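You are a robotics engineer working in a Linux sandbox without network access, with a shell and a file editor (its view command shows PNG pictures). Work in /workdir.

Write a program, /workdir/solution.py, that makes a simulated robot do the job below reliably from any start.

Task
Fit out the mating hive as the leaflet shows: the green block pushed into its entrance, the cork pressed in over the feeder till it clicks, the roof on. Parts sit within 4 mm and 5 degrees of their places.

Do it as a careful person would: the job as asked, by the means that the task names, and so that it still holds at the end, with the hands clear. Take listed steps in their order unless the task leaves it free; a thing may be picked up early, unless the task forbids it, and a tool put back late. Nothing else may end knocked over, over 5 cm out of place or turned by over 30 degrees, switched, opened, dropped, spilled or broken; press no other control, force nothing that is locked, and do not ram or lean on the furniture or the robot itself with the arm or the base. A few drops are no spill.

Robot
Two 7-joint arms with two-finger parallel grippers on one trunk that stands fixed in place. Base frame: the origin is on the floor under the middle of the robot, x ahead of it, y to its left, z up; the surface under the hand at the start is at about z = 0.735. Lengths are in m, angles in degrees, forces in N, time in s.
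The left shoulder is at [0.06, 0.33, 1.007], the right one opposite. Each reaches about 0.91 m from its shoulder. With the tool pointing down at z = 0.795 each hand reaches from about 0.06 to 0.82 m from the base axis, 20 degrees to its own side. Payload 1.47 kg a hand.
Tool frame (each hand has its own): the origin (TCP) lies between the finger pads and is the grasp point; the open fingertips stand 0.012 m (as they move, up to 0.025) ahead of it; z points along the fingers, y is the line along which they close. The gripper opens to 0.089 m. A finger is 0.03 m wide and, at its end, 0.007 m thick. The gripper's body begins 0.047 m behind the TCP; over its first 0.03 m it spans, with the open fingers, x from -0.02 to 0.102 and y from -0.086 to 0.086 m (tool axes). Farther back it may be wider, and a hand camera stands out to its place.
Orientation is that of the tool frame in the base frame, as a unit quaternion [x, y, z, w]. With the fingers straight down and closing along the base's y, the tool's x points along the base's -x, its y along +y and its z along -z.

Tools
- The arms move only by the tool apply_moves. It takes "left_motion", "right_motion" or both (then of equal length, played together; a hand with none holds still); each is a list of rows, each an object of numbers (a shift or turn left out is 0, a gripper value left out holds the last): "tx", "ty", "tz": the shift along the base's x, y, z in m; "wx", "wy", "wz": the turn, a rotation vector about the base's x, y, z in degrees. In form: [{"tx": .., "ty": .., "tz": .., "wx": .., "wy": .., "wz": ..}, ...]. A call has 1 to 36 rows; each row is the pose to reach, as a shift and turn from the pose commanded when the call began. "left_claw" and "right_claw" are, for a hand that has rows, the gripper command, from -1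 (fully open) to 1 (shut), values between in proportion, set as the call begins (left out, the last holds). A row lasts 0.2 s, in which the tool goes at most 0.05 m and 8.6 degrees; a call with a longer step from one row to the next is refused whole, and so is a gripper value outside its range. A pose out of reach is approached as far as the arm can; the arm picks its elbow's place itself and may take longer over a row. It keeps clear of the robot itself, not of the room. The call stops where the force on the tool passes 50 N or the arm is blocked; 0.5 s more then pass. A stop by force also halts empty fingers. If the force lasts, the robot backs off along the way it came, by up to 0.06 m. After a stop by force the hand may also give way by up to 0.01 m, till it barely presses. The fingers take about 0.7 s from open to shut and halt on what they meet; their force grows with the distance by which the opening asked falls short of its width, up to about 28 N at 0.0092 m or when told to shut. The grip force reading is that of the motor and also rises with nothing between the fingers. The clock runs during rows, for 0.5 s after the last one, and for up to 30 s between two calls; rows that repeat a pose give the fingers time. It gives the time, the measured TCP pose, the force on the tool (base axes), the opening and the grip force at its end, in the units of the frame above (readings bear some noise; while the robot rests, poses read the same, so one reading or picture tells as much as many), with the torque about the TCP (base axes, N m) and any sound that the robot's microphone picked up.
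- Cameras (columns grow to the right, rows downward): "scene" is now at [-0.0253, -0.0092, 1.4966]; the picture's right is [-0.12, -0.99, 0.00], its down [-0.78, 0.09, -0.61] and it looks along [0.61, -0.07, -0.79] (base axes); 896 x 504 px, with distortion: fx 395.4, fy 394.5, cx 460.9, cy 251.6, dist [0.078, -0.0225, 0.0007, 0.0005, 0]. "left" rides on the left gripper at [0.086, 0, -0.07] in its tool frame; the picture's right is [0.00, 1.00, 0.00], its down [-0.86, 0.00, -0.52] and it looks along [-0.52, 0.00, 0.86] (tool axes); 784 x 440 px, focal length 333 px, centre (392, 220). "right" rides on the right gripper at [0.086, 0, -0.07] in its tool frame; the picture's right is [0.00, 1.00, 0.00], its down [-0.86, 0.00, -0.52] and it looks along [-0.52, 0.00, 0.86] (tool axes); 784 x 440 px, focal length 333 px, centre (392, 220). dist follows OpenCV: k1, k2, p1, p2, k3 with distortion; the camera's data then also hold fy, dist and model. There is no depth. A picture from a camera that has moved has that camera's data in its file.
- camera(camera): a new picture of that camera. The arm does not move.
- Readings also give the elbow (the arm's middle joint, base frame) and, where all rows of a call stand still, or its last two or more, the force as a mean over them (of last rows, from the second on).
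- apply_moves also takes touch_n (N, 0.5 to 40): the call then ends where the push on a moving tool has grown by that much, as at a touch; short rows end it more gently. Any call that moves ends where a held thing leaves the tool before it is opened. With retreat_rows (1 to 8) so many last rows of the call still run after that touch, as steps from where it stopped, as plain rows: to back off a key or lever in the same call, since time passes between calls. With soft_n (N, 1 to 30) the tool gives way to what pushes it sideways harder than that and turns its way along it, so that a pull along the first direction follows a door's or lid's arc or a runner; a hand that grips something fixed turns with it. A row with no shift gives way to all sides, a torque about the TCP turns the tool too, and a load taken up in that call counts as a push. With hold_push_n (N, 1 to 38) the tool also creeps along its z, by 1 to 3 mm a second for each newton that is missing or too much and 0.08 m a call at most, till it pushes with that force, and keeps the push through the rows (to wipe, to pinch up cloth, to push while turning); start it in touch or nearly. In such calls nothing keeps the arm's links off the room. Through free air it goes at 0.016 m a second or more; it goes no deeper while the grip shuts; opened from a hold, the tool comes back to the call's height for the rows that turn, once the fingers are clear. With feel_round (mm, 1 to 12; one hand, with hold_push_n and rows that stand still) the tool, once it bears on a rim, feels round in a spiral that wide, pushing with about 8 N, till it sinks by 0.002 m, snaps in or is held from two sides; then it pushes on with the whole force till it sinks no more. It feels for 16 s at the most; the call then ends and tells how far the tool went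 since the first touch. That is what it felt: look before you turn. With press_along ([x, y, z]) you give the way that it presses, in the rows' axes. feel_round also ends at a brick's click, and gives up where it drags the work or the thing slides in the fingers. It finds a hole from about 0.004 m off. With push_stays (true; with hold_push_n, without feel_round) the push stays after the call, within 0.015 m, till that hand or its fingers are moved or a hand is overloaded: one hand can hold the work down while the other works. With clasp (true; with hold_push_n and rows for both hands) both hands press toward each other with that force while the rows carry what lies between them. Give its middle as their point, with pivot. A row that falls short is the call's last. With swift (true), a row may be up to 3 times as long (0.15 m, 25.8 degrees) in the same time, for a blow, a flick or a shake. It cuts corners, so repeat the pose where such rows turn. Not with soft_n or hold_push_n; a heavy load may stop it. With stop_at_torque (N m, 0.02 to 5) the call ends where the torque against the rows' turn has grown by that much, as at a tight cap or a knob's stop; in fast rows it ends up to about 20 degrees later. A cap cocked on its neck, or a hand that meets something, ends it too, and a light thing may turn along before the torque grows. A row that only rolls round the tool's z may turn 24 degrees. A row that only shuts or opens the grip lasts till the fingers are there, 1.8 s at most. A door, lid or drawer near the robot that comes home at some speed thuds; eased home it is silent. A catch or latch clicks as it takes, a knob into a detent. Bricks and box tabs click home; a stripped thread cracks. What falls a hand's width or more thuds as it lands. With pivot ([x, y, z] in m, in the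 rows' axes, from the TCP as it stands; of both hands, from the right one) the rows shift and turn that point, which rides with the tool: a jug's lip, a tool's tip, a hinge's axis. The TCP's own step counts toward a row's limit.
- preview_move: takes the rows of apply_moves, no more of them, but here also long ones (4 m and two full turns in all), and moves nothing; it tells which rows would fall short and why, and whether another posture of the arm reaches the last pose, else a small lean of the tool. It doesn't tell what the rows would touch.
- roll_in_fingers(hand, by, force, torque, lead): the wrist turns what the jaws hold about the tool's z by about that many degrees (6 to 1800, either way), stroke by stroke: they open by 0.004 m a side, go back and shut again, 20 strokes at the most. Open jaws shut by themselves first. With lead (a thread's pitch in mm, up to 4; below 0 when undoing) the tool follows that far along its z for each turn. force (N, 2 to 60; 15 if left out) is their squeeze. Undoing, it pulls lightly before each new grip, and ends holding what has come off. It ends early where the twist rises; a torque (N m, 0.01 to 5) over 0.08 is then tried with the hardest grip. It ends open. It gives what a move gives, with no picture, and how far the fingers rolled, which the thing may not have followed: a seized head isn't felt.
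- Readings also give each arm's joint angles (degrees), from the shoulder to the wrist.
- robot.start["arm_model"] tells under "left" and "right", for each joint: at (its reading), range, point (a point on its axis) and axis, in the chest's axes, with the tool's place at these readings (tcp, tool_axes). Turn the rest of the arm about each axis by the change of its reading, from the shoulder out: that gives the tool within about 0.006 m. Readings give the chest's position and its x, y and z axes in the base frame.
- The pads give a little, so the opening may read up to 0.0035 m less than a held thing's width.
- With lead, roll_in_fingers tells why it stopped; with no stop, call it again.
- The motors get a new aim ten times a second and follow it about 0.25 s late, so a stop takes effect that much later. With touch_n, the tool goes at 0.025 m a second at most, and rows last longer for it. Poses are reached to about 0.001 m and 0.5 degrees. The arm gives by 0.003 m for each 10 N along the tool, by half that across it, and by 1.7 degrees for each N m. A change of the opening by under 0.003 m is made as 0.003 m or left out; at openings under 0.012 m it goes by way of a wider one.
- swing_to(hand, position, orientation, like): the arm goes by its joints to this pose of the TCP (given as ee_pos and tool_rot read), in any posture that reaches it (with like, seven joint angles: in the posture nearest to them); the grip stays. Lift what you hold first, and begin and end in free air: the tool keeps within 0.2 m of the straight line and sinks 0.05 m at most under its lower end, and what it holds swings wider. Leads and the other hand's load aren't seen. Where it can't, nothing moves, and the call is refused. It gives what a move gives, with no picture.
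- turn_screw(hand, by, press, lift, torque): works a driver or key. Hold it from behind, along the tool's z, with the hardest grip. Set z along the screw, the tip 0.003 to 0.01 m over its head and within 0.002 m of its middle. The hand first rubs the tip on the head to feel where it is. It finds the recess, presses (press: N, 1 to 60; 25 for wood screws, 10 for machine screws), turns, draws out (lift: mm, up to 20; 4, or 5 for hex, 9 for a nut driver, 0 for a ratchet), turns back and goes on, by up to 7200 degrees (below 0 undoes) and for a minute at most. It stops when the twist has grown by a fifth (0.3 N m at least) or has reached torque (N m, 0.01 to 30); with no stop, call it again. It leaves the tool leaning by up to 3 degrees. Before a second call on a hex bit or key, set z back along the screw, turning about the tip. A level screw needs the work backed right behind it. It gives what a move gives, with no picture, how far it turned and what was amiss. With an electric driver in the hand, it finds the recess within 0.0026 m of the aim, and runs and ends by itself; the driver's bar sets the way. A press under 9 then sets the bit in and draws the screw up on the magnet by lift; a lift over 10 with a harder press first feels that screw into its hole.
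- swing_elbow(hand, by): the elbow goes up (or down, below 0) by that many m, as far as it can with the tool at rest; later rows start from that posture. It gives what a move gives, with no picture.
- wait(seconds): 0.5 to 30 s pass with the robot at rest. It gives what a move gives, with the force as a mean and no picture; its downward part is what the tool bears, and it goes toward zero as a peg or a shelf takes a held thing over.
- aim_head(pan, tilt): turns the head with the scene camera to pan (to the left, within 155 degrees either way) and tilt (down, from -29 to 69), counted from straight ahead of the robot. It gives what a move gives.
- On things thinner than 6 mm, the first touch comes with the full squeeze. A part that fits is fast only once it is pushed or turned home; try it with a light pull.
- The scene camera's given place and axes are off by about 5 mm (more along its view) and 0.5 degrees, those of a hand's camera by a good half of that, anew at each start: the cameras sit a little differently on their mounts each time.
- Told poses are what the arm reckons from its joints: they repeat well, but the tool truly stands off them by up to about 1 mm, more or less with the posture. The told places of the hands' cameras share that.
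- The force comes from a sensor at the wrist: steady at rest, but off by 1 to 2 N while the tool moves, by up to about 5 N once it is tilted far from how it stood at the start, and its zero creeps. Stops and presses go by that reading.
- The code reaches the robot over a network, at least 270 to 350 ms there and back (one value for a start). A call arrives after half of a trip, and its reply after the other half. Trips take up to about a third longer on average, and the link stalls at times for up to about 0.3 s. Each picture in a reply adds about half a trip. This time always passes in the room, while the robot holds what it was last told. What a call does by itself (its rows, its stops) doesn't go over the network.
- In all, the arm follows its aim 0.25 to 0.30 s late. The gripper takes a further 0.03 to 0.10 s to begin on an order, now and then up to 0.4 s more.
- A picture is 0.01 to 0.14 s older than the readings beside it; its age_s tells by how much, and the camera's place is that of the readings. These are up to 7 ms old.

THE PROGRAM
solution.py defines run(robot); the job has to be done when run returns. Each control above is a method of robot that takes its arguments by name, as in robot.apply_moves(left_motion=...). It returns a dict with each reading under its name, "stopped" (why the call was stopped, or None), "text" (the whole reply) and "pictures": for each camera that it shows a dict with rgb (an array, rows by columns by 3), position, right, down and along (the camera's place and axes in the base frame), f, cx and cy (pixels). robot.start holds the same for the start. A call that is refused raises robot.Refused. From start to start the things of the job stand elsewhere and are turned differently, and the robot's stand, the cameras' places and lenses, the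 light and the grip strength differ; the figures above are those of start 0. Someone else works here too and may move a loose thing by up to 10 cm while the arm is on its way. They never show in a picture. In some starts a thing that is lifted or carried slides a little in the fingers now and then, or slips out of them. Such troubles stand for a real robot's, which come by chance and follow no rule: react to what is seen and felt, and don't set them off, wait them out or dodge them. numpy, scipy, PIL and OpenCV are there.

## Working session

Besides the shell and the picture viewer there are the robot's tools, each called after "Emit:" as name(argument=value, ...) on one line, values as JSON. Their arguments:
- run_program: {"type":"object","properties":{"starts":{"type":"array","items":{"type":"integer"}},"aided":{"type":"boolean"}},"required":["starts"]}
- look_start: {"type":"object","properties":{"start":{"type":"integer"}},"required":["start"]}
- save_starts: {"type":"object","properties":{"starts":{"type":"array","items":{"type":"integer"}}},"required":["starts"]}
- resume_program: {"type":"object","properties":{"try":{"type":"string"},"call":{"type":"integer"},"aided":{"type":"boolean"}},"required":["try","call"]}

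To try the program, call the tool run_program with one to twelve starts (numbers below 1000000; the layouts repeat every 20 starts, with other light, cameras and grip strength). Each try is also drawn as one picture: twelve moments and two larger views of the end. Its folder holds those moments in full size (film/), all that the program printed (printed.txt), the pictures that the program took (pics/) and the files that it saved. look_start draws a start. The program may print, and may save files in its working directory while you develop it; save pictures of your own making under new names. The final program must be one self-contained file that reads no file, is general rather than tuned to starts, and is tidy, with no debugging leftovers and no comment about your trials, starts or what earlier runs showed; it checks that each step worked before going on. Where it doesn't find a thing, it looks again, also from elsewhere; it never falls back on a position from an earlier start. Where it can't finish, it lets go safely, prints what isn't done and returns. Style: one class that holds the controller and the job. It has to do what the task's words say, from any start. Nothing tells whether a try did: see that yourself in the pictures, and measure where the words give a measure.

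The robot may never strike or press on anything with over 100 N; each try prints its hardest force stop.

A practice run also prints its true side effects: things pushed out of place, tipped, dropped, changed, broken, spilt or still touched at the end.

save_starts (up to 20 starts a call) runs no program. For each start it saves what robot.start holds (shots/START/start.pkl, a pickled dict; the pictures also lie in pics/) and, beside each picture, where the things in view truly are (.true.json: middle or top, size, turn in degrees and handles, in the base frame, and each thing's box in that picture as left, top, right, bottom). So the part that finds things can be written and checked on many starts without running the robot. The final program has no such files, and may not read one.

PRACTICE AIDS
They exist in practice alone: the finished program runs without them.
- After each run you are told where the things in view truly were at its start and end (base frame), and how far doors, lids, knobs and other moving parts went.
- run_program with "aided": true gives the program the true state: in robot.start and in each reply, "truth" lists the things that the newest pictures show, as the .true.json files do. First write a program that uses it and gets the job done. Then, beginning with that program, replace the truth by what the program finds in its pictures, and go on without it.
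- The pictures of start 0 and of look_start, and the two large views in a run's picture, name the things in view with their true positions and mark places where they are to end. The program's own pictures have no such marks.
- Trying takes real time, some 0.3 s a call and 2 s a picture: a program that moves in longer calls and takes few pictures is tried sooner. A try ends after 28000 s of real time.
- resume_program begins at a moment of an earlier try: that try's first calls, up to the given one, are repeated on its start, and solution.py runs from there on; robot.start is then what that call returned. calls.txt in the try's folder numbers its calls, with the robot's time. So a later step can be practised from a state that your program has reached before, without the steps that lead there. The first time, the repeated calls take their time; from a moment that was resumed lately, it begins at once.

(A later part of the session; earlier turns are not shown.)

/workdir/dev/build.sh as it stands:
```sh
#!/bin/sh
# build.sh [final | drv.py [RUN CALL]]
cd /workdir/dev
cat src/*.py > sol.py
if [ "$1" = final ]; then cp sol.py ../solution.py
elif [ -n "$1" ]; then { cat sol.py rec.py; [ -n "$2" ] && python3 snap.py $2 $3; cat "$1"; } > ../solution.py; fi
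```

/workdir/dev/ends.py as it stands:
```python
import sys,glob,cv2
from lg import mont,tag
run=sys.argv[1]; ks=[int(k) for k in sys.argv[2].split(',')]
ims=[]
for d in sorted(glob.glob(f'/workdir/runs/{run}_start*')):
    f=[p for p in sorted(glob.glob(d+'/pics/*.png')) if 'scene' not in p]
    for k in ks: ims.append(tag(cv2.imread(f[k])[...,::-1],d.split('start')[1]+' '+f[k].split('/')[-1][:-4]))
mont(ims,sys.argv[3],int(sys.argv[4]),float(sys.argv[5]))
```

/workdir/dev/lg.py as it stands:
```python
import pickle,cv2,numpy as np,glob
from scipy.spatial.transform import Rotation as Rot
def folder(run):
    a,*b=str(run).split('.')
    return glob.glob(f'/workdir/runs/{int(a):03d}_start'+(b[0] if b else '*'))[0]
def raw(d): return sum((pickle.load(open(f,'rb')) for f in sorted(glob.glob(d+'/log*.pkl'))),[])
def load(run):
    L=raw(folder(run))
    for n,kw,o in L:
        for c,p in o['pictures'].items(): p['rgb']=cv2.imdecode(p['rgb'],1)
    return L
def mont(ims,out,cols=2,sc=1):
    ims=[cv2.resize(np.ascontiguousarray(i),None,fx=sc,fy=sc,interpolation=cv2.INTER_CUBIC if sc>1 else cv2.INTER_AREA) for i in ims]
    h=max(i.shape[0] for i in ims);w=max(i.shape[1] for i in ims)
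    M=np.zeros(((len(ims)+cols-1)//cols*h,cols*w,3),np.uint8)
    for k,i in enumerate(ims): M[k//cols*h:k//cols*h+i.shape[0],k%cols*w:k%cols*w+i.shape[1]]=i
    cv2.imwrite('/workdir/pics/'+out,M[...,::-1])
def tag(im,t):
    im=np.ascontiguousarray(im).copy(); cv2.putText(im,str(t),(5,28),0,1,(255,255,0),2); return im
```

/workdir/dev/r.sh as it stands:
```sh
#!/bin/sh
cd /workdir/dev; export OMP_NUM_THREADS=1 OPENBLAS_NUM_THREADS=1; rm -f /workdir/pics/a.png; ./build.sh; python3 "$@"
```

Emit:
run_program(starts=[186,187,188,189,190,191,192,193,194,195,196,197])

```text
start 186: the program ran to its end; ended at 747 s after 294 calls; force stops 0; side effects: none; picture: runs/056_start186/film.png
truly, at the start (base frame, m): hive box middle [0.476, -0.322, 0.798], turned -76.0 degrees; wax frame middle [0.48, 0.094, 0.801], turned -90.0 degrees; wax frame middle [0.48, 0.052, 0.801], turned -90.0 degrees; wax frame middle [0.48, 0.01, 0.801], turned -90.0 degrees; wax frame middle [0.48, -0.032, 0.801], turned -90.0 degrees; queen excluder middle [0.48, -0.078, 0.796], turned -90.0 degrees; feeder tub middle [0.353, 0.215, 0.786], turned -171.0 degrees; entrance block middle [0.35, -0.082, 0.746], turned -176.0 degrees; crown board middle [0.273, -0.274, 0.747], turned -84.0 degrees; hive roof middle [0.531, -0.655, 0.776], turned -108.0 degrees; cork middle [0.371, 0.006, 0.747], turned 129.0 degrees; bee fondant tin middle [0.76, 0.32, 0.775], turned -90.0 degrees; hive leaflet middle [0.732, -0.211, 0.868], turned -92.0 degrees
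truly, at the end (base frame, m): hive box middle [0.457, -0.32, 0.798], turned -76.0 degrees; wax frame middle [0.457, -0.234, 0.803], turned -76.0 degrees; wax frame middle [0.465, -0.267, 0.803], turned -76.0 degrees; wax frame middle [0.474, -0.301, 0.803], turned -76.0 degrees; wax frame middle [0.481, -0.334, 0.803], turned -76.0 degrees; queen excluder middle [0.487, -0.358, 0.798], turned -76.0 degrees; entrance block middle [0.399, -0.299, 0.758], turned -76.0 degrees; crown board middle [0.477, -0.315, 0.865], turned -76.0 degrees; hive roof middle [0.478, -0.316, 0.888], turned 104.0 degrees; cork middle [0.496, -0.389, 0.865], turned 67.0 degrees
Trying again: the block slipped out of the fingers.

start 187: the program ran to its end; ended at 497 s after 207 calls; force stops 0; side effects: none; picture: runs/056_start187/film.png
truly, at the start (base frame, m): hive box middle [0.5, -0.178, 0.798], turned -92.0 degrees; wax frame middle [0.53, 0.194, 0.801], turned -90.0 degrees; wax frame middle [0.53, 0.152, 0.801], turned -90.0 degrees; wax frame middle [0.53, 0.11, 0.801], turned -90.0 degrees; wax frame middle [0.53, 0.068, 0.801], turned -90.0 degrees; queen excluder middle [0.53, 0.022, 0.796], turned -90.0 degrees; feeder tub middle [0.37, 0.178, 0.786], turned 26.0 degrees; entrance block middle [0.362, 0.315, 0.746], turned -129.0 degrees; crown board middle [0.32, -0.209, 0.747], turned -88.0 degrees; hive roof middle [0.465, -0.511, 0.776], turned 140.0 degrees; cork middle [0.296, -0.029, 0.747], turned -144.0 degrees
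truly, at the end (base frame, m): hive box middle [0.502, -0.177, 0.798], turned -92.0 degrees; wax frame middle [0.525, -0.096, 0.803], turned -92.0 degrees; wax frame middle [0.525, -0.129, 0.803], turned -92.0 degrees; wax frame middle [0.523, -0.164, 0.803], turned -92.0 degrees; wax frame middle [0.523, -0.197, 0.803], turned -92.0 degrees; queen excluder middle [0.522, -0.223, 0.798], turned -92.0 degrees; feeder tub middle [0.521, -0.256, 0.798], turned -92.0 degrees; entrance block middle [0.452, -0.141, 0.758], turned -92.0 degrees; crown board middle [0.522, -0.179, 0.865], turned -92.0 degrees; hive roof middle [0.522, -0.177, 0.888], turned -92.0 degrees; cork middle [0.52, -0.256, 0.865], turned -123.0 degrees

start 188: the program ran to its end; ended at 780 s after 309 calls; force stops 0; side effects: none; picture: runs/056_start188/film.png
truly, at the start (base frame, m): hive box middle [0.519, -0.103, 0.798], turned -82.0 degrees; wax frame middle [0.53, 0.244, 0.801], turned -90.0 degrees; wax frame middle [0.53, 0.202, 0.801], turned -90.0 degrees; wax frame middle [0.53, 0.16, 0.801], turned -90.0 degrees; wax frame middle [0.53, 0.118, 0.801], turned -90.0 degrees; queen excluder middle [0.53, 0.072, 0.796], turned -90.0 degrees; feeder tub middle [0.668, 0.305, 0.786], turned 122.0 degrees; entrance block middle [0.379, 0.146, 0.746], turned 43.0 degrees; crown board middle [0.326, -0.168, 0.747], turned -98.0 degrees; hive roof middle [0.481, -0.454, 0.776], turned -143.0 degrees; cork middle [0.336, 0.04, 0.747], turned -8.0 degrees
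truly, at the end (base frame, m): hive box middle [0.52, -0.102, 0.798], turned -82.0 degrees; entrance block middle [0.464, -0.074, 0.758], turned -82.0 degrees; crown board middle [0.539, -0.099, 0.865], turned -82.0 degrees; hive roof middle [0.539, -0.098, 0.888], turned -82.0 degrees; cork middle [0.55, -0.175, 0.865], turned -113.0 degrees
Trying again: the frame 1 slipped out of the fingers.
Trying again: the fingers missed the cork.
Trying again: the roof slipped out of the fingers.

start 189: the program ran to its end; ended at 661 s after 262 calls; force stops 0; side effects: none; picture: runs/056_start189/film.png
truly, at the start (base frame, m): hive box middle [0.458, -0.287, 0.798], turned -97.0 degrees; wax frame middle [0.48, 0.144, 0.801], turned -90.0 degrees; wax frame middle [0.48, 0.102, 0.801], turned -90.0 degrees; wax frame middle [0.48, 0.06, 0.801], turned -90.0 degrees; wax frame middle [0.48, 0.018, 0.801], turned -90.0 degrees; queen excluder middle [0.48, -0.028, 0.796], turned -90.0 degrees; feeder tub middle [0.333, 0.175, 0.786], turned 153.0 degrees; entrance block middle [0.363, -0.038, 0.746], turned 80.0 degrees; crown board middle [0.268, -0.24, 0.747], turned -84.0 degrees; hive roof middle [0.596, -0.559, 0.776], turned -18.0 degrees; cork middle [0.301, 0.085, 0.747], turned -108.0 degrees; hive leaflet middle [0.714, -0.184, 0.868], turned -102.0 degrees
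truly, at the end (base frame, m): hive box middle [0.458, -0.287, 0.798], turned -97.0 degrees; wax frame middle [0.476, -0.308, 0.803], turned -97.0 degrees; queen excluder middle [0.473, -0.335, 0.798], turned -97.0 degrees; entrance block middle [0.411, -0.247, 0.758], turned -97.0 degrees; crown board middle [0.479, -0.289, 0.865], turned -97.0 degrees; hive roof middle [0.478, -0.289, 0.888], turned 83.0 degrees
Trying again: the block slipped out of the fingers.

start 190: the program ran to its end; ended at 786 s after 302 calls; force stops 0; side effects: none; picture: runs/056_start190/film.png
truly, at the start (base frame, m): hive box middle [0.489, -0.18, 0.798], turned -94.0 degrees; wax frame middle [0.48, 0.194, 0.801], turned -90.0 degrees; wax frame middle [0.48, 0.152, 0.801], turned -90.0 degrees; wax frame middle [0.48, 0.11, 0.801], turned -90.0 degrees; wax frame middle [0.48, 0.068, 0.801], turned -90.0 degrees; queen excluder middle [0.48, 0.022, 0.796], turned -90.0 degrees; feeder tub middle [0.298, 0.225, 0.786], turned -1.0 degrees; entrance block middle [0.327, 0.076, 0.746], turned 157.0 degrees; crown board middle [0.289, -0.204, 0.747], turned -102.0 degrees; hive roof middle [0.418, -0.461, 0.776], turned 6.0 degrees; cork middle [0.333, -0.052, 0.747], turned -156.0 degrees; hive leaflet middle [0.728, -0.137, 0.868], turned -94.0 degrees
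truly, at the end (base frame, m): hive box middle [0.491, -0.179, 0.798], turned -94.0 degrees; feeder tub middle [0.506, -0.258, 0.798], turned 86.0 degrees; entrance block middle [0.443, -0.142, 0.758], turned -94.0 degrees; crown board middle [0.512, -0.181, 0.865], turned -94.0 degrees; hive roof middle [0.512, -0.182, 0.888], turned 86.0 degrees; cork middle [0.506, -0.258, 0.865], turned 96.0 degrees
Trying again: the block slipped out of the fingers.
Trying again: the feeder slipped out of the fingers.

start 191: the program ran to its end; ended at 744 s after 287 calls; force stops 0; side effects: none; picture: runs/056_start191/film.png
truly, at the start (base frame, m): hive box middle [0.556, -0.23, 0.798], turned 91.0 degrees; wax frame middle [0.58, 0.144, 0.801], turned -90.0 degrees; wax frame middle [0.58, 0.102, 0.801], turned -90.0 degrees; wax frame middle [0.58, 0.06, 0.801], turned -90.0 degrees; wax frame middle [0.58, 0.018, 0.801], turned -90.0 degrees; queen excluder middle [0.58, -0.028, 0.796], turned -90.0 degrees; feeder tub middle [0.446, 0.212, 0.786], turned 45.0 degrees; entrance block middle [0.437, 0.089, 0.746], turned 148.0 degrees; crown board middle [0.385, -0.26, 0.747], turned -92.0 degrees; hive roof middle [0.521, -0.559, 0.776], turned -133.0 degrees; cork middle [0.46, 0.017, 0.747], turned 174.0 degrees; hive leaflet middle [0.835, -0.325, 0.868], turned -89.0 degrees
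truly, at the end (base frame, m): hive box middle [0.551, -0.228, 0.798], turned 90.0 degrees; wax frame middle [0.531, -0.209, 0.803], turned -89.0 degrees; wax frame middle [0.532, -0.243, 0.803], turned -90.0 degrees; wax frame middle [0.532, -0.277, 0.803], turned -90.0 degrees; wax frame middle [0.532, -0.31, 0.803], turned -89.0 degrees; feeder tub middle [0.531, -0.15, 0.798], turned 91.0 degrees; crown board middle [0.532, -0.228, 0.865], turned 90.0 degrees; hive roof middle [0.531, -0.228, 0.888], turned -89.0 degrees; cork middle [0.532, -0.151, 0.865], turned 20.0 degrees
Trying again: the fingers met something on their way to the block.
Trying again: the feeder slipped out of the fingers.

start 192: the program ran to its end; ended at 516 s after 205 calls; force stops 0; side effects: none; picture: runs/056_start192/film.png
truly, at the start (base frame, m): hive box middle [0.475, -0.211, 0.798], turned -82.0 degrees; wax frame middle [0.48, 0.144, 0.801], turned -90.0 degrees; wax frame middle [0.48, 0.102, 0.801], turned -90.0 degrees; wax frame middle [0.48, 0.06, 0.801], turned -90.0 degrees; wax frame middle [0.48, 0.018, 0.801], turned -90.0 degrees; queen excluder middle [0.48, -0.028, 0.796], turned -90.0 degrees; feeder tub middle [0.268, 0.162, 0.786], turned -93.0 degrees; entrance block middle [0.265, -0.01, 0.746], turned 175.0 degrees; crown board middle [0.273, -0.265, 0.747], turned -95.0 degrees; hive roof middle [0.436, -0.66, 0.776], turned 1.0 degrees; cork middle [0.341, 0.044, 0.747], turned 6.0 degrees; hive leaflet middle [0.716, -0.216, 0.868], turned -87.0 degrees
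truly, at the end (base frame, m): hive box middle [0.474, -0.211, 0.798], turned -81.0 degrees; feeder tub middle [0.507, -0.286, 0.798], turned 98.0 degrees; entrance block middle [0.419, -0.185, 0.758], turned -81.0 degrees; crown board middle [0.494, -0.208, 0.865], turned -81.0 degrees; hive roof middle [0.494, -0.208, 0.888], turned -81.0 degrees; cork middle [0.506, -0.285, 0.865], turned -46.0 degrees

start 193: the program ran to its end; ended at 535 s after 221 calls; force stops 0; side effects: none; picture: runs/056_start193/film.png
truly, at the start (base frame, m): hive box middle [0.545, -0.095, 0.798], turned -97.0 degrees; wax frame middle [0.58, 0.244, 0.801], turned -90.0 degrees; wax frame middle [0.58, 0.202, 0.801], turned -90.0 degrees; wax frame middle [0.58, 0.16, 0.801], turned -90.0 degrees; wax frame middle [0.58, 0.118, 0.801], turned -90.0 degrees; queen excluder middle [0.58, 0.072, 0.796], turned -90.0 degrees; feeder tub middle [0.604, 0.366, 0.786], turned 47.0 degrees; entrance block middle [0.395, 0.026, 0.746], turned 26.0 degrees; crown board middle [0.374, -0.186, 0.747], turned -88.0 degrees; hive roof middle [0.591, -0.459, 0.776], turned 90.0 degrees; cork middle [0.353, 0.137, 0.747], turned -40.0 degrees
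truly, at the end (base frame, m): hive box middle [0.545, -0.095, 0.798], turned -97.0 degrees; wax frame middle [0.575, -0.015, 0.803], turned -97.0 degrees; wax frame middle [0.571, -0.049, 0.803], turned -96.0 degrees; wax frame middle [0.567, -0.083, 0.803], turned -97.0 degrees; wax frame middle [0.562, -0.116, 0.803], turned -96.0 degrees; queen excluder middle [0.561, -0.142, 0.798], turned -97.0 degrees; feeder tub middle [0.557, -0.172, 0.798], turned -97.0 degrees; entrance block middle [0.499, -0.055, 0.758], turned -97.0 degrees; crown board middle [0.565, -0.097, 0.865], turned -97.0 degrees; hive roof middle [0.566, -0.096, 0.888], turned -97.0 degrees

start 194: the program ran to its end; ended at 603 s after 235 calls; force stops 0; side effects: none; picture: runs/056_start194/film.png
truly, at the start (base frame, m): hive box middle [0.514, -0.186, 0.798], turned 80.0 degrees; wax frame middle [0.53, 0.244, 0.801], turned -90.0 degrees; wax frame middle [0.53, 0.202, 0.801], turned -90.0 degrees; wax frame middle [0.53, 0.16, 0.801], turned -90.0 degrees; wax frame middle [0.53, 0.118, 0.801], turned -90.0 degrees; queen excluder middle [0.53, 0.072, 0.796], turned -90.0 degrees; feeder tub middle [0.36, 0.267, 0.786], turned -119.0 degrees; entrance block middle [0.407, 0.129, 0.746], turned -56.0 degrees; crown board middle [0.325, -0.178, 0.747], turned -92.0 degrees; hive roof middle [0.597, -0.55, 0.776], turned -169.0 degrees; cork middle [0.588, 0.003, 0.747], turned 171.0 degrees
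truly, at the end (base frame, m): hive box middle [0.514, -0.187, 0.798], turned 80.0 degrees; wax frame middle [0.497, -0.165, 0.803], turned -100.0 degrees; wax frame middle [0.492, -0.199, 0.803], turned -100.0 degrees; wax frame middle [0.486, -0.231, 0.803], turned -100.0 degrees; wax frame middle [0.479, -0.265, 0.803], turned -100.0 degrees; queen excluder middle [0.502, -0.139, 0.798], turned -100.0 degrees; feeder tub middle [0.508, -0.109, 0.798], turned 79.0 degrees; entrance block middle [0.558, -0.23, 0.758], turned 80.0 degrees; crown board middle [0.495, -0.183, 0.865], turned 80.0 degrees; hive roof middle [0.493, -0.183, 0.888], turned 80.0 degrees; cork middle [0.509, -0.107, 0.865], turned -154.0 degrees
Trying again: the excluder slipped out of the fingers.

start 195: the program ran to its end; ended at 796 s after 301 calls; force stops 0; side effects: none; picture: runs/056_start195/film.png
truly, at the start (base frame, m): hive box middle [0.541, -0.203, 0.798], turned 89.0 degrees; wax frame middle [0.53, 0.144, 0.801], turned -90.0 degrees; wax frame middle [0.53, 0.102, 0.801], turned -90.0 degrees; wax frame middle [0.53, 0.06, 0.801], turned -90.0 degrees; wax frame middle [0.53, 0.018, 0.801], turned -90.0 degrees; queen excluder middle [0.53, -0.028, 0.796], turned -90.0 degrees; feeder tub middle [0.324, 0.189, 0.786], turned 36.0 degrees; entrance block middle [0.324, -0.056, 0.746], turned 74.0 degrees; crown board middle [0.333, -0.222, 0.747], turned 100.0 degrees; hive roof middle [0.419, -0.492, 0.776], turned -8.0 degrees; cork middle [0.412, 0.021, 0.747], turned -171.0 degrees
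truly, at the end (base frame, m): hive box middle [0.521, -0.206, 0.798], turned 87.0 degrees; crown board middle [0.502, -0.205, 0.865], turned 87.0 degrees; hive roof middle [0.502, -0.207, 0.888], turned 87.0 degrees; cork middle [0.506, -0.128, 0.865], turned -78.0 degrees
Trying again: the block slipped out of the fingers.
Trying again: the board doesn't sit right.

start 196: the program ran to its end; ended at 681 s after 260 calls; force stops 0; side effects: none; picture: runs/056_start196/film.png
truly, at the start (base frame, m): hive box middle [0.577, -0.115, 0.798], turned -180.0 degrees; wax frame middle [0.58, 0.194, 0.801], turned -90.0 degrees; wax frame middle [0.58, 0.152, 0.801], turned -90.0 degrees; wax frame middle [0.58, 0.11, 0.801], turned -90.0 degrees; wax frame middle [0.58, 0.068, 0.801], turned -90.0 degrees; queen excluder middle [0.58, 0.022, 0.796], turned -90.0 degrees; feeder tub middle [0.407, 0.288, 0.786], turned -8.0 degrees; entrance block middle [0.499, 0.282, 0.746], turned 11.0 degrees; crown board middle [0.36, -0.193, 0.747], turned -91.0 degrees; hive roof middle [0.538, -0.484, 0.776], turned 78.0 degrees; cork middle [0.473, 0.168, 0.747], turned -89.0 degrees
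truly, at the end (base frame, m): hive box middle [0.578, -0.139, 0.798], turned 153.0 degrees; entrance block middle [0.633, -0.109, 0.758], turned 153.0 degrees; crown board middle [0.569, -0.157, 0.865], turned 153.0 degrees; hive roof middle [0.571, -0.158, 0.888], turned 153.0 degrees; cork middle [0.501, -0.122, 0.865], turned -142.0 degrees
Trying again: the roof slipped out of the fingers.

start 197: the program ran to its end; ended at 516 s after 203 calls; force stops 0; side effects: none; picture: runs/056_start197/film.png
truly, at the start (base frame, m): hive box middle [0.484, -0.295, 0.798], turned -81.0 degrees; wax frame middle [0.48, 0.144, 0.801], turned -90.0 degrees; wax frame middle [0.48, 0.102, 0.801], turned -90.0 degrees; wax frame middle [0.48, 0.06, 0.801], turned -90.0 degrees; wax frame middle [0.48, 0.018, 0.801], turned -90.0 degrees; queen excluder middle [0.48, -0.028, 0.796], turned -90.0 degrees; feeder tub middle [0.305, 0.141, 0.786], turned -172.0 degrees; entrance block middle [0.334, -0.076, 0.746], turned 158.0 degrees; crown board middle [0.282, -0.282, 0.747], turned -101.0 degrees; hive roof middle [0.402, -0.638, 0.776], turned 4.0 degrees; cork middle [0.259, 0.036, 0.747], turned 109.0 degrees; hive leaflet middle [0.72, -0.338, 0.868], turned -95.0 degrees
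truly, at the end (base frame, m): hive box middle [0.484, -0.295, 0.798], turned -81.0 degrees; wax frame middle [0.496, -0.243, 0.803], turned -81.0 degrees; wax frame middle [0.501, -0.277, 0.803], turned -81.0 degrees; wax frame middle [0.507, -0.311, 0.803], turned -81.0 degrees; queen excluder middle [0.511, -0.337, 0.798], turned -81.0 degrees; entrance block middle [0.428, -0.269, 0.758], turned -81.0 degrees; crown board middle [0.503, -0.291, 0.865], turned -81.0 degrees; hive roof middle [0.504, -0.291, 0.888], turned -81.0 degrees
```

```bash
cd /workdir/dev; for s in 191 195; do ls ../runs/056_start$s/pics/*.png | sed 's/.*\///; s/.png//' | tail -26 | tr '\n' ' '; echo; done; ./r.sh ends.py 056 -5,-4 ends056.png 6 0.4
```

```text
177_right 180_right 190_right 192_right 198_right 202_right 209_right 211_right 218_right 221_right 228_right 231_right 237_right 240_right 250_right 252_right 260_right 269_right 282_right 286_right 292_right 301_right 311_right 313_right 320_right 328_right 
230_right 237_right 240_right 247_right 250_right 256_right 267_right 269_scene 271_left 273_left 276_right 278_right 281_right 283_right 285_right 288_left 290_left 293_right 296_right 299_left 306_left 314_left 324_right 326_right 332_right 341_right 
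```

View /workdir/pics/ends056.png

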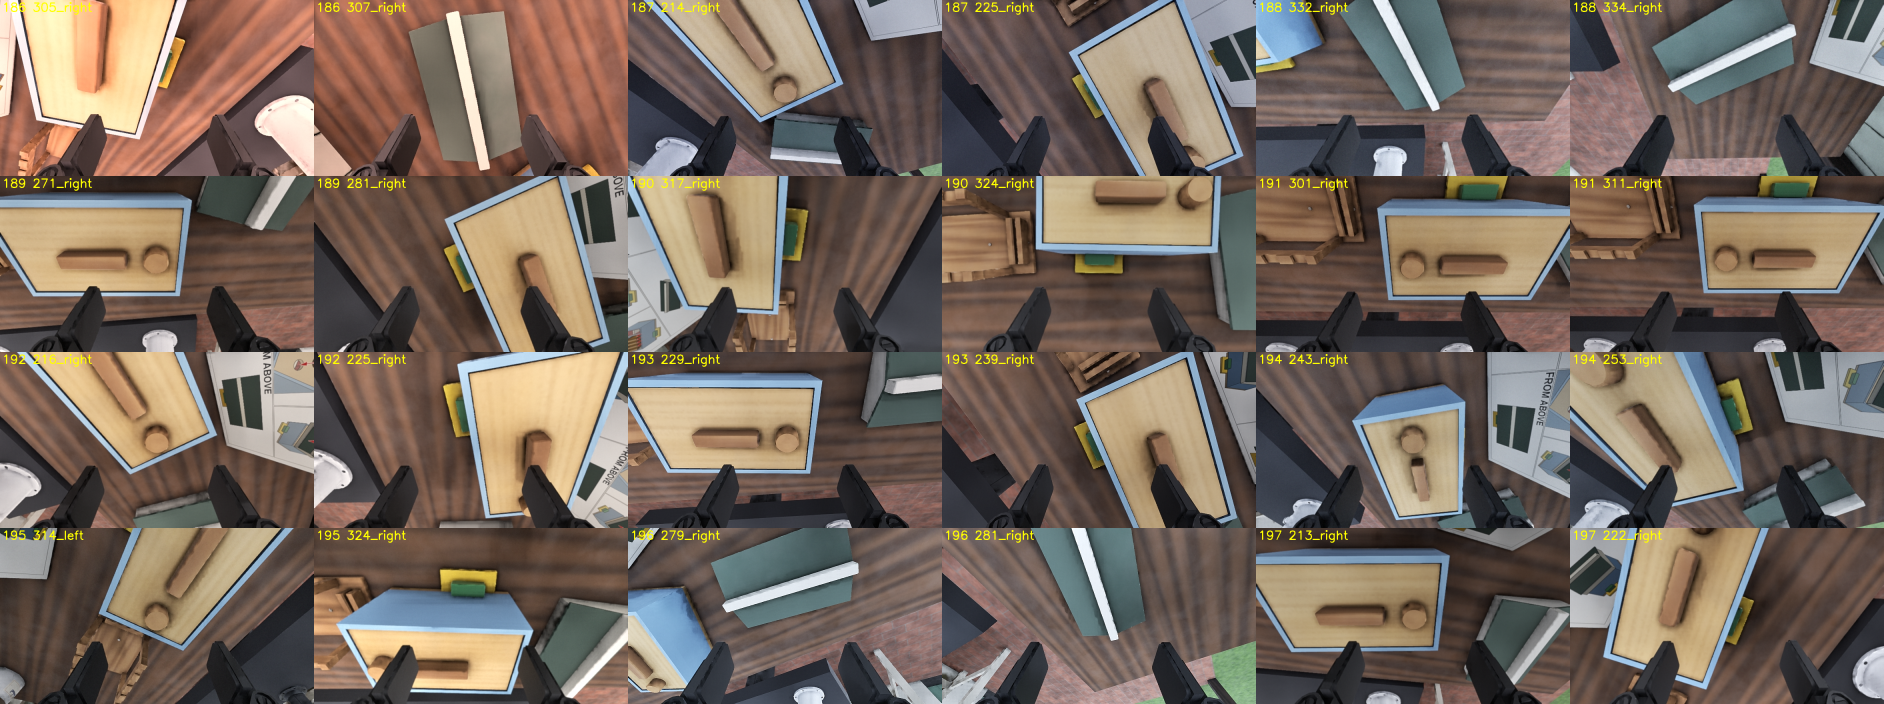

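Emit:
run_program(starts=[198,199,200,201,202,203,204,205,206,207,208,209])

```text
start 198: the program ran to its end; ended at 516 s after 212 calls; force stops 0; side effects: none; picture: runs/057_start198/film.png
truly, at the start (base frame, m): hive box middle [0.46, -0.132, 0.798], turned -89.0 degrees; wax frame middle [0.48, 0.194, 0.801], turned -90.0 degrees; wax frame middle [0.48, 0.152, 0.801], turned -90.0 degrees; wax frame middle [0.48, 0.11, 0.801], turned -90.0 degrees; wax frame middle [0.48, 0.068, 0.801], turned -90.0 degrees; queen excluder middle [0.48, 0.022, 0.796], turned -90.0 degrees; feeder tub middle [0.268, 0.187, 0.786], turned -138.0 degrees; entrance block middle [0.528, 0.275, 0.746], turned 138.0 degrees; crown board middle [0.268, -0.184, 0.747], turned -91.0 degrees; hive roof middle [0.453, -0.491, 0.776], turned 41.0 degrees; cork middle [0.344, 0.022, 0.747], turned 95.0 degrees; hive leaflet middle [0.735, -0.282, 0.868], turned -89.0 degrees
truly, at the end (base frame, m): hive box middle [0.458, -0.132, 0.798], turned -89.0 degrees; feeder tub middle [0.479, -0.209, 0.798], turned 91.0 degrees; entrance block middle [0.405, -0.098, 0.758], turned -88.0 degrees; crown board middle [0.478, -0.132, 0.865], turned -89.0 degrees; hive roof middle [0.477, -0.132, 0.888], turned -89.0 degrees; cork middle [0.479, -0.209, 0.865], turned 9.0 degrees

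start 199: the program ran to its end; ended at 561 s after 233 calls; force stops 0; side effects: none; picture: runs/057_start199/film.png
truly, at the start (base frame, m): hive box middle [0.534, -0.173, 0.798], turned -84.0 degrees; wax frame middle [0.53, 0.244, 0.801], turned -90.0 degrees; wax frame middle [0.53, 0.202, 0.801], turned -90.0 degrees; wax frame middle [0.53, 0.16, 0.801], turned -90.0 degrees; wax frame middle [0.53, 0.118, 0.801], turned -90.0 degrees; queen excluder middle [0.53, 0.072, 0.796], turned -90.0 degrees; feeder tub middle [0.365, 0.217, 0.786], turned -21.0 degrees; entrance block middle [0.344, 0.081, 0.746], turned -12.0 degrees; crown board middle [0.324, -0.139, 0.747], turned -93.0 degrees; hive roof middle [0.43, -0.434, 0.776], turned -19.0 degrees; cork middle [0.618, -0.014, 0.747], turned 90.0 degrees; hive leaflet middle [0.805, -0.153, 0.868], turned -87.0 degrees
truly, at the end (base frame, m): hive box middle [0.539, -0.175, 0.798], turned -82.0 degrees; entrance block middle [0.484, -0.147, 0.758], turned -82.0 degrees; crown board middle [0.559, -0.172, 0.865], turned -82.0 degrees; hive roof middle [0.558, -0.172, 0.888], turned -82.0 degrees; cork middle [0.569, -0.248, 0.865], turned 145.0 degrees
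Trying again: the fingers missed the block.

start 200: the program ran to its end; ended at 735 s after 301 calls; force stops 0; side effects: none; picture: runs/057_start200/film.png
truly, at the start (base frame, m): hive box middle [0.609, -0.225, 0.798], turned -85.0 degrees; wax frame middle [0.63, 0.144, 0.801], turned -90.0 degrees; wax frame middle [0.63, 0.102, 0.801], turned -90.0 degrees; wax frame middle [0.63, 0.06, 0.801], turned -90.0 degrees; wax frame middle [0.63, 0.018, 0.801], turned -90.0 degrees; queen excluder middle [0.63, -0.028, 0.796], turned -90.0 degrees; feeder tub middle [0.418, 0.251, 0.786], turned -99.0 degrees; entrance block middle [0.578, 0.287, 0.746], turned 90.0 degrees; crown board middle [0.42, -0.288, 0.747], turned -85.0 degrees; hive roof middle [0.623, -0.528, 0.776], turned 73.0 degrees; cork middle [0.374, -0.068, 0.747], turned 85.0 degrees
truly, at the end (base frame, m): hive box middle [0.61, -0.223, 0.798], turned -85.0 degrees; feeder tub middle [0.637, -0.298, 0.798], turned 95.0 degrees; entrance block middle [0.556, -0.194, 0.758], turned -85.0 degrees; crown board middle [0.63, -0.221, 0.865], turned -85.0 degrees; hive roof middle [0.63, -0.22, 0.888], turned -85.0 degrees; cork middle [0.637, -0.298, 0.865], turned -47.0 degrees
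Trying again: the block slipped out of the fingers.
Trying again: the cork slipped out of the fingers.

start 201: the program ran to its end; ended at 575 s after 236 calls; force stops 0; side effects: none; picture: runs/057_start201/film.png
truly, at the start (base frame, m): hive box middle [0.518, -0.163, 0.798], turned -97.0 degrees; wax frame middle [0.53, 0.244, 0.801], turned -90.0 degrees; wax frame middle [0.53, 0.202, 0.801], turned -90.0 degrees; wax frame middle [0.53, 0.16, 0.801], turned -90.0 degrees; wax frame middle [0.53, 0.118, 0.801], turned -90.0 degrees; queen excluder middle [0.53, 0.072, 0.796], turned -90.0 degrees; feeder tub middle [0.375, 0.103, 0.786], turned -157.0 degrees; entrance block middle [0.565, 0.006, 0.746], turned -20.0 degrees; crown board middle [0.332, -0.162, 0.747], turned -95.0 degrees; hive roof middle [0.484, -0.431, 0.776], turned 0.0 degrees; cork middle [0.45, 0.001, 0.747], turned 114.0 degrees; hive leaflet middle [0.742, -0.068, 0.868], turned -90.0 degrees
truly, at the end (base frame, m): hive box middle [0.497, -0.184, 0.798], turned -97.0 degrees; wax frame middle [0.527, -0.104, 0.803], turned -97.0 degrees; wax frame middle [0.523, -0.138, 0.803], turned -97.0 degrees; wax frame middle [0.519, -0.172, 0.803], turned -97.0 degrees; wax frame middle [0.515, -0.205, 0.803], turned -97.0 degrees; queen excluder middle [0.512, -0.231, 0.798], turned -97.0 degrees; feeder tub middle [0.507, -0.262, 0.798], turned 83.0 degrees; entrance block middle [0.45, -0.144, 0.758], turned -97.0 degrees; crown board middle [0.517, -0.187, 0.865], turned -97.0 degrees; hive roof middle [0.517, -0.185, 0.888], turned -96.0 degrees; cork middle [0.508, -0.264, 0.865], turned 5.0 degrees

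start 202: the program ran to its end; ended at 637 s after 259 calls; force stops 0; side effects: none; picture: runs/057_start202/film.png
truly, at the start (base frame, m): hive box middle [0.568, -0.154, 0.798], turned 98.0 degrees; wax frame middle [0.58, 0.294, 0.801], turned -90.0 degrees; wax frame middle [0.58, 0.252, 0.801], turned -90.0 degrees; wax frame middle [0.58, 0.21, 0.801], turned -90.0 degrees; wax frame middle [0.58, 0.168, 0.801], turned -90.0 degrees; queen excluder middle [0.58, 0.122, 0.796], turned -90.0 degrees; feeder tub middle [0.368, 0.252, 0.786], turned -90.0 degrees; entrance block middle [0.356, 0.132, 0.746], turned -27.0 degrees; crown board middle [0.365, -0.084, 0.747], turned -92.0 degrees; hive roof middle [0.491, -0.459, 0.776], turned 17.0 degrees; cork middle [0.625, 0.034, 0.747], turned -79.0 degrees
truly, at the end (base frame, m): hive box middle [0.572, -0.154, 0.798], turned 97.0 degrees; crown board middle [0.553, -0.157, 0.865], turned 97.0 degrees; hive roof middle [0.553, -0.156, 0.888], turned 97.0 degrees; cork middle [0.543, -0.081, 0.865], turned -160.0 degrees
Trying again: the block slipped out of the fingers.

start 203: the program ran to its end; ended at 569 s after 239 calls; force stops 0; side effects: none; picture: runs/057_start203/film.png
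truly, at the start (base frame, m): hive box middle [0.582, -0.171, 0.798], turned -83.0 degrees; wax frame middle [0.58, 0.194, 0.801], turned -90.0 degrees; wax frame middle [0.58, 0.152, 0.801], turned -90.0 degrees; wax frame middle [0.58, 0.11, 0.801], turned -90.0 degrees; wax frame middle [0.58, 0.068, 0.801], turned -90.0 degrees; queen excluder middle [0.58, 0.022, 0.796], turned -90.0 degrees; feeder tub middle [0.468, 0.241, 0.786], turned 167.0 degrees; entrance block middle [0.39, 0.087, 0.746], turned -145.0 degrees; crown board middle [0.392, -0.124, 0.747], turned -83.0 degrees; hive roof middle [0.508, -0.503, 0.776], turned -148.0 degrees; cork middle [0.686, 0.141, 0.747], turned 53.0 degrees; hive leaflet middle [0.804, -0.226, 0.868], turned -92.0 degrees
truly, at the end (base frame, m): hive box middle [0.582, -0.171, 0.798], turned -83.0 degrees; wax frame middle [0.599, -0.153, 0.803], turned -83.0 degrees; entrance block middle [0.527, -0.143, 0.758], turned -83.0 degrees; crown board middle [0.602, -0.168, 0.865], turned -83.0 degrees; hive roof middle [0.601, -0.168, 0.888], turned 97.0 degrees; cork middle [0.611, -0.244, 0.865], turned 49.0 degrees

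start 204: the program ran to its end; ended at 520 s after 224 calls; force stops 0; side effects: none; picture: runs/057_start204/film.png
truly, at the start (base frame, m): hive box middle [0.578, -0.254, 0.798], turned -99.0 degrees; wax frame middle [0.58, 0.144, 0.801], turned -90.0 degrees; wax frame middle [0.58, 0.102, 0.801], turned -90.0 degrees; wax frame middle [0.58, 0.06, 0.801], turned -90.0 degrees; wax frame middle [0.58, 0.018, 0.801], turned -90.0 degrees; queen excluder middle [0.58, -0.028, 0.796], turned -90.0 degrees; feeder tub middle [0.416, 0.127, 0.786], turned 85.0 degrees; entrance block middle [0.588, 0.249, 0.746], turned 63.0 degrees; crown board middle [0.382, -0.272, 0.747], turned -93.0 degrees; hive roof middle [0.573, -0.568, 0.776], turned -162.0 degrees; cork middle [0.352, -0.081, 0.747], turned -178.0 degrees
truly, at the end (base frame, m): hive box middle [0.579, -0.255, 0.798], turned -99.0 degrees; wax frame middle [0.612, -0.177, 0.803], turned -99.0 degrees; entrance block middle [0.534, -0.213, 0.758], turned -99.0 degrees; crown board middle [0.6, -0.259, 0.865], turned -99.0 degrees; hive roof middle [0.599, -0.259, 0.888], turned 81.0 degrees

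start 205: the program ran to its end; ended at 702 s after 277 calls; force stops 0; side effects: none; picture: runs/057_start205/film.png
truly, at the start (base frame, m): hive box middle [0.438, -0.157, 0.798], turned -92.0 degrees; wax frame middle [0.48, 0.244, 0.801], turned -90.0 degrees; wax frame middle [0.48, 0.202, 0.801], turned -90.0 degrees; wax frame middle [0.48, 0.16, 0.801], turned -90.0 degrees; wax frame middle [0.48, 0.118, 0.801], turned -90.0 degrees; queen excluder middle [0.48, 0.072, 0.796], turned -90.0 degrees; feeder tub middle [0.273, 0.12, 0.786], turned 111.0 degrees; entrance block middle [0.377, 0.031, 0.746], turned 115.0 degrees; crown board middle [0.257, -0.184, 0.747], turned -89.0 degrees; hive roof middle [0.46, -0.528, 0.776], turned -4.0 degrees; cork middle [0.573, -0.048, 0.747], turned 161.0 degrees; hive leaflet middle [0.73, -0.12, 0.868], turned -89.0 degrees
truly, at the end (base frame, m): hive box middle [0.439, -0.156, 0.798], turned -92.0 degrees; entrance block middle [0.389, -0.12, 0.758], turned -92.0 degrees; crown board middle [0.459, -0.156, 0.865], turned -92.0 degrees; hive roof middle [0.459, -0.156, 0.888], turned -91.0 degrees; cork middle [0.457, -0.233, 0.865], turned -146.0 degrees
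Trying again: the excluder slipped out of the fingers.
Trying again: the excluder slipped out of the fingers.

start 206: the program ran to its end; ended at 1039 s after 388 calls; force stops 0; side effects: none; picture: runs/057_start206/film.png
truly, at the start (base frame, m): hive box middle [0.476, -0.322, 0.798], turned -76.0 degrees; wax frame middle [0.48, 0.094, 0.801], turned -90.0 degrees; wax frame middle [0.48, 0.052, 0.801], turned -90.0 degrees; wax frame middle [0.48, 0.01, 0.801], turned -90.0 degrees; wax frame middle [0.48, -0.032, 0.801], turned -90.0 degrees; queen excluder middle [0.48, -0.078, 0.796], turned -90.0 degrees; feeder tub middle [0.353, 0.215, 0.786], turned -171.0 degrees; entrance block middle [0.35, -0.082, 0.746], turned -176.0 degrees; crown board middle [0.273, -0.274, 0.747], turned -84.0 degrees; hive roof middle [0.531, -0.655, 0.776], turned -108.0 degrees; cork middle [0.371, 0.006, 0.747], turned 129.0 degrees; hive leaflet middle [0.732, -0.211, 0.868], turned -92.0 degrees
truly, at the end (base frame, m): hive box middle [0.478, -0.341, 0.798], turned -75.0 degrees; wax frame middle [0.476, -0.256, 0.803], turned -75.0 degrees; wax frame middle [0.485, -0.289, 0.803], turned -75.0 degrees; entrance block middle [0.42, -0.322, 0.758], turned -75.0 degrees; crown board middle [0.499, -0.337, 0.865], turned -75.0 degrees; hive roof middle [0.498, -0.336, 0.888], turned 105.0 degrees
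Trying again: the block slipped out of the fingers.
Trying again: the block slipped out of the fingers.
Trying again: the feeder slipped out of the fingers.
Trying again: the feeder slipped out of the fingers.
Trying again: the board slipped out of the fingers.

start 207: the program ran to its end; ended at 800 s after 299 calls; force stops 0; side effects: none; picture: runs/057_start207/film.png
truly, at the start (base frame, m): hive box middle [0.5, -0.178, 0.798], turned -92.0 degrees; wax frame middle [0.53, 0.194, 0.801], turned -90.0 degrees; wax frame middle [0.53, 0.152, 0.801], turned -90.0 degrees; wax frame middle [0.53, 0.11, 0.801], turned -90.0 degrees; wax frame middle [0.53, 0.068, 0.801], turned -90.0 degrees; queen excluder middle [0.53, 0.022, 0.796], turned -90.0 degrees; feeder tub middle [0.37, 0.178, 0.786], turned 26.0 degrees; entrance block middle [0.362, 0.315, 0.746], turned -129.0 degrees; crown board middle [0.32, -0.209, 0.747], turned -88.0 degrees; hive roof middle [0.465, -0.511, 0.776], turned 140.0 degrees; cork middle [0.296, -0.029, 0.747], turned -144.0 degrees; hive leaflet middle [0.76, -0.101, 0.868], turned -85.0 degrees
truly, at the end (base frame, m): hive box middle [0.503, -0.179, 0.798], turned -90.0 degrees; wax frame middle [0.522, -0.096, 0.803], turned -90.0 degrees; wax frame middle [0.522, -0.13, 0.803], turned -90.0 degrees; wax frame middle [0.522, -0.164, 0.803], turned -90.0 degrees; wax frame middle [0.522, -0.197, 0.803], turned -90.0 degrees; queen excluder middle [0.523, -0.223, 0.798], turned -90.0 degrees; feeder tub middle [0.523, -0.255, 0.798], turned -90.0 degrees; entrance block middle [0.451, -0.143, 0.758], turned -90.0 degrees; crown board middle [0.523, -0.179, 0.865], turned -90.0 degrees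; hive roof middle [0.522, -0.18, 0.888], turned -90.0 degrees
Trying again: the fingers missed the block.
Trying again: the block slipped out of the fingers.
Trying again: the feeder slipped out of the fingers.

start 208: the program ran to its end; ended at 613 s after 247 calls; force stops 0; side effects: none; picture: runs/057_start208/film.png
truly, at the start (base frame, m): hive box middle [0.519, -0.103, 0.798], turned -82.0 degrees; wax frame middle [0.53, 0.244, 0.801], turned -90.0 degrees; wax frame middle [0.53, 0.202, 0.801], turned -90.0 degrees; wax frame middle [0.53, 0.16, 0.801], turned -90.0 degrees; wax frame middle [0.53, 0.118, 0.801], turned -90.0 degrees; queen excluder middle [0.53, 0.072, 0.796], turned -90.0 degrees; feeder tub middle [0.668, 0.305, 0.786], turned 122.0 degrees; entrance block middle [0.379, 0.146, 0.746], turned 43.0 degrees; crown board middle [0.326, -0.168, 0.747], turned -98.0 degrees; hive roof middle [0.481, -0.454, 0.776], turned -143.0 degrees; cork middle [0.336, 0.04, 0.747], turned -8.0 degrees
truly, at the end (base frame, m): hive box middle [0.519, -0.103, 0.798], turned -82.0 degrees; feeder tub middle [0.55, -0.177, 0.798], turned 97.0 degrees; entrance block middle [0.463, -0.075, 0.758], turned -82.0 degrees; crown board middle [0.539, -0.1, 0.865], turned -83.0 degrees; hive roof middle [0.537, -0.1, 0.888], turned 98.0 degrees; cork middle [0.549, -0.177, 0.865], turned -31.0 degrees
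Trying again: the fingers missed the block.

start 209: the program ran to its end; ended at 590 s after 243 calls; force stops 0; side effects: none; picture: runs/057_start209/film.png
truly, at the start (base frame, m): hive box middle [0.458, -0.287, 0.798], turned -97.0 degrees; wax frame middle [0.48, 0.144, 0.801], turned -90.0 degrees; wax frame middle [0.48, 0.102, 0.801], turned -90.0 degrees; wax frame middle [0.48, 0.06, 0.801], turned -90.0 degrees; wax frame middle [0.48, 0.018, 0.801], turned -90.0 degrees; queen excluder middle [0.48, -0.028, 0.796], turned -90.0 degrees; feeder tub middle [0.333, 0.175, 0.786], turned 153.0 degrees; entrance block middle [0.363, -0.038, 0.746], turned 80.0 degrees; crown board middle [0.268, -0.24, 0.747], turned -84.0 degrees; hive roof middle [0.596, -0.559, 0.776], turned -18.0 degrees; cork middle [0.301, 0.085, 0.747], turned -108.0 degrees; hive leaflet middle [0.714, -0.184, 0.868], turned -102.0 degrees
truly, at the end (base frame, m): hive box middle [0.462, -0.286, 0.798], turned -97.0 degrees; entrance block middle [0.415, -0.245, 0.758], turned -97.0 degrees; crown board middle [0.482, -0.288, 0.865], turned -97.0 degrees; hive roof middle [0.481, -0.287, 0.888], turned -98.0 degrees
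Trying again: the fingers missed the cork.
```

```bash
cd /workdir/dev; ./r.sh ends.py 057 -5,-4 ends057.png 6 0.4; cd ..; cmp solution.py dev/final_v56.py && cmp solution.py runs/057_start209/solution.py && cmp solution.py runs/056_start186/solution.py && echo same; cat runs/056*/printed.txt runs/057*/printed.txt | sed 's/Trying again: //' | sort | uniq -c | sort -rn; echo slips: $(cat runs/05[67]*/printed.txt | grep -c slipped) in $(grep -l slipped runs/05[67]*/printed.txt | wc -l); grep -n "open(\|pickle\|truth\|imwrite\|sleep\|^class \|^import\|^from" solution.py; grep -n "#" solution.py | cut -c1-140; sed -n 1,14p solution.py; python3 -m pyflakes solution.py 2>&1 | head
```

```text
same
      9 the block slipped out of the fingers.
      5 the feeder slipped out of the fingers.
      3 the fingers missed the block.
      3 the excluder slipped out of the fingers.
      2 the roof slipped out of the fingers.
      2 the fingers missed the cork.
      1 the frame 1 slipped out of the fingers.
      1 the fingers met something on their way to the block.
      1 the cork slipped out of the fingers.
      1 the board slipped out of the fingers.
      1 the board doesn't sit right.
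slips: 22 in 13
7:from contextlib import suppress
8:from functools import cache
9:from itertools import combinations, islice, product
10:from types import SimpleNamespace as Record
12:import cv2
13:import numpy as np
14:from numpy.linalg import inv, norm
15:from scipy.spatial import ConvexHull
16:from scipy.spatial.transform import Rotation
963:class HiveFitter:
19:# ---------------------------------------------------------------- geometry
136:# ---------------------------------------------------------------- the things
138:# Mean and spread of each colour's tint: red over green, blue over green and lightness (see tint_of).
159:# The hive's x runs toward the feeder's bay, and the entrance is in the wall at -y.
267:# ---------------------------------------------------------------- vision
269:# How far a pose may be off, along and about x, y and z.
737:# ---------------------------------------------------------------- the hand and its grips
954:# ---------------------------------------------------------------- the job
957:# Rounds of views straight down: the camera's x, its way out from the middle of the table, and its heading.
981:    # ---- readings and motion
1131:    # ---- seeing
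1277:        if thing.name == "excluder":  # Seen from beyond its ends, its shiny edges mislead.
1365:        # Lying flat, the feeder shows where its mouth is only from aside.
1406:    # ---- planning
1610:    # ---- handling
1925:        except Exception as trouble:  # Whatever it was, the hands have to let go and clear off.
"""Fits out the mating hive: entrance block, queen excluder, feeder, frames, crown board, cork, roof.

Every thing has a model made of convex solids. The models are matched to the pictures to find the
things, and they are used to choose grasps that leave room for the hand. Lengths are in mm, angles
in degrees, forces in N; a pose is a 4 x 4 matrix.
"""
from contextlib import suppress
from functools import cache
from itertools import combinations, islice, product
from types import SimpleNamespace as Record

import cv2
import numpy as np
from numpy.linalg import inv, norm
python3.13: No module named pyflakes
```

View /workdir/pics/ends057.png

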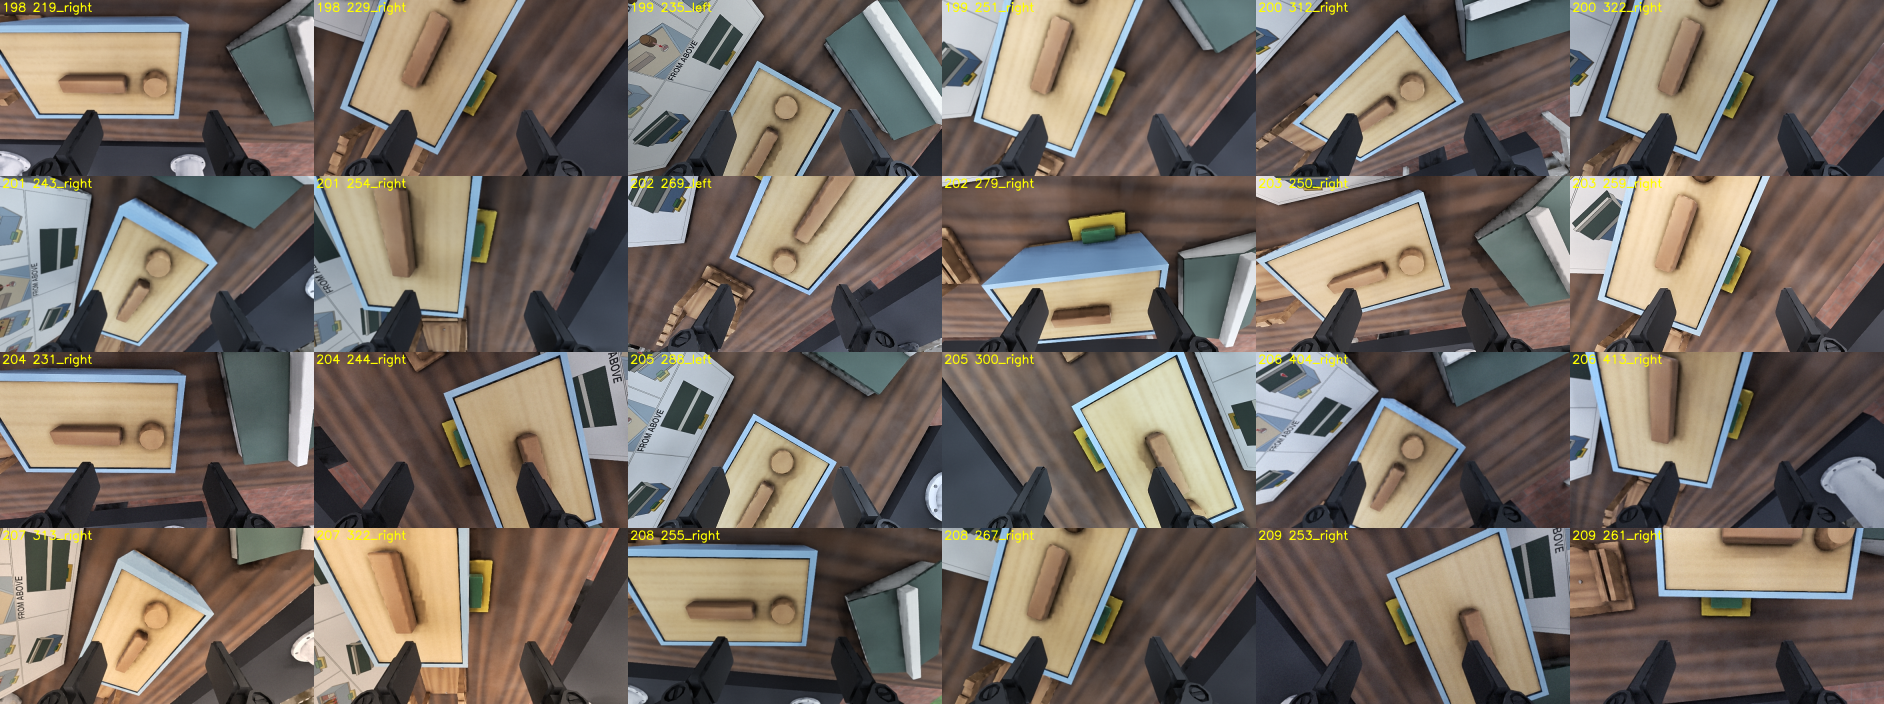

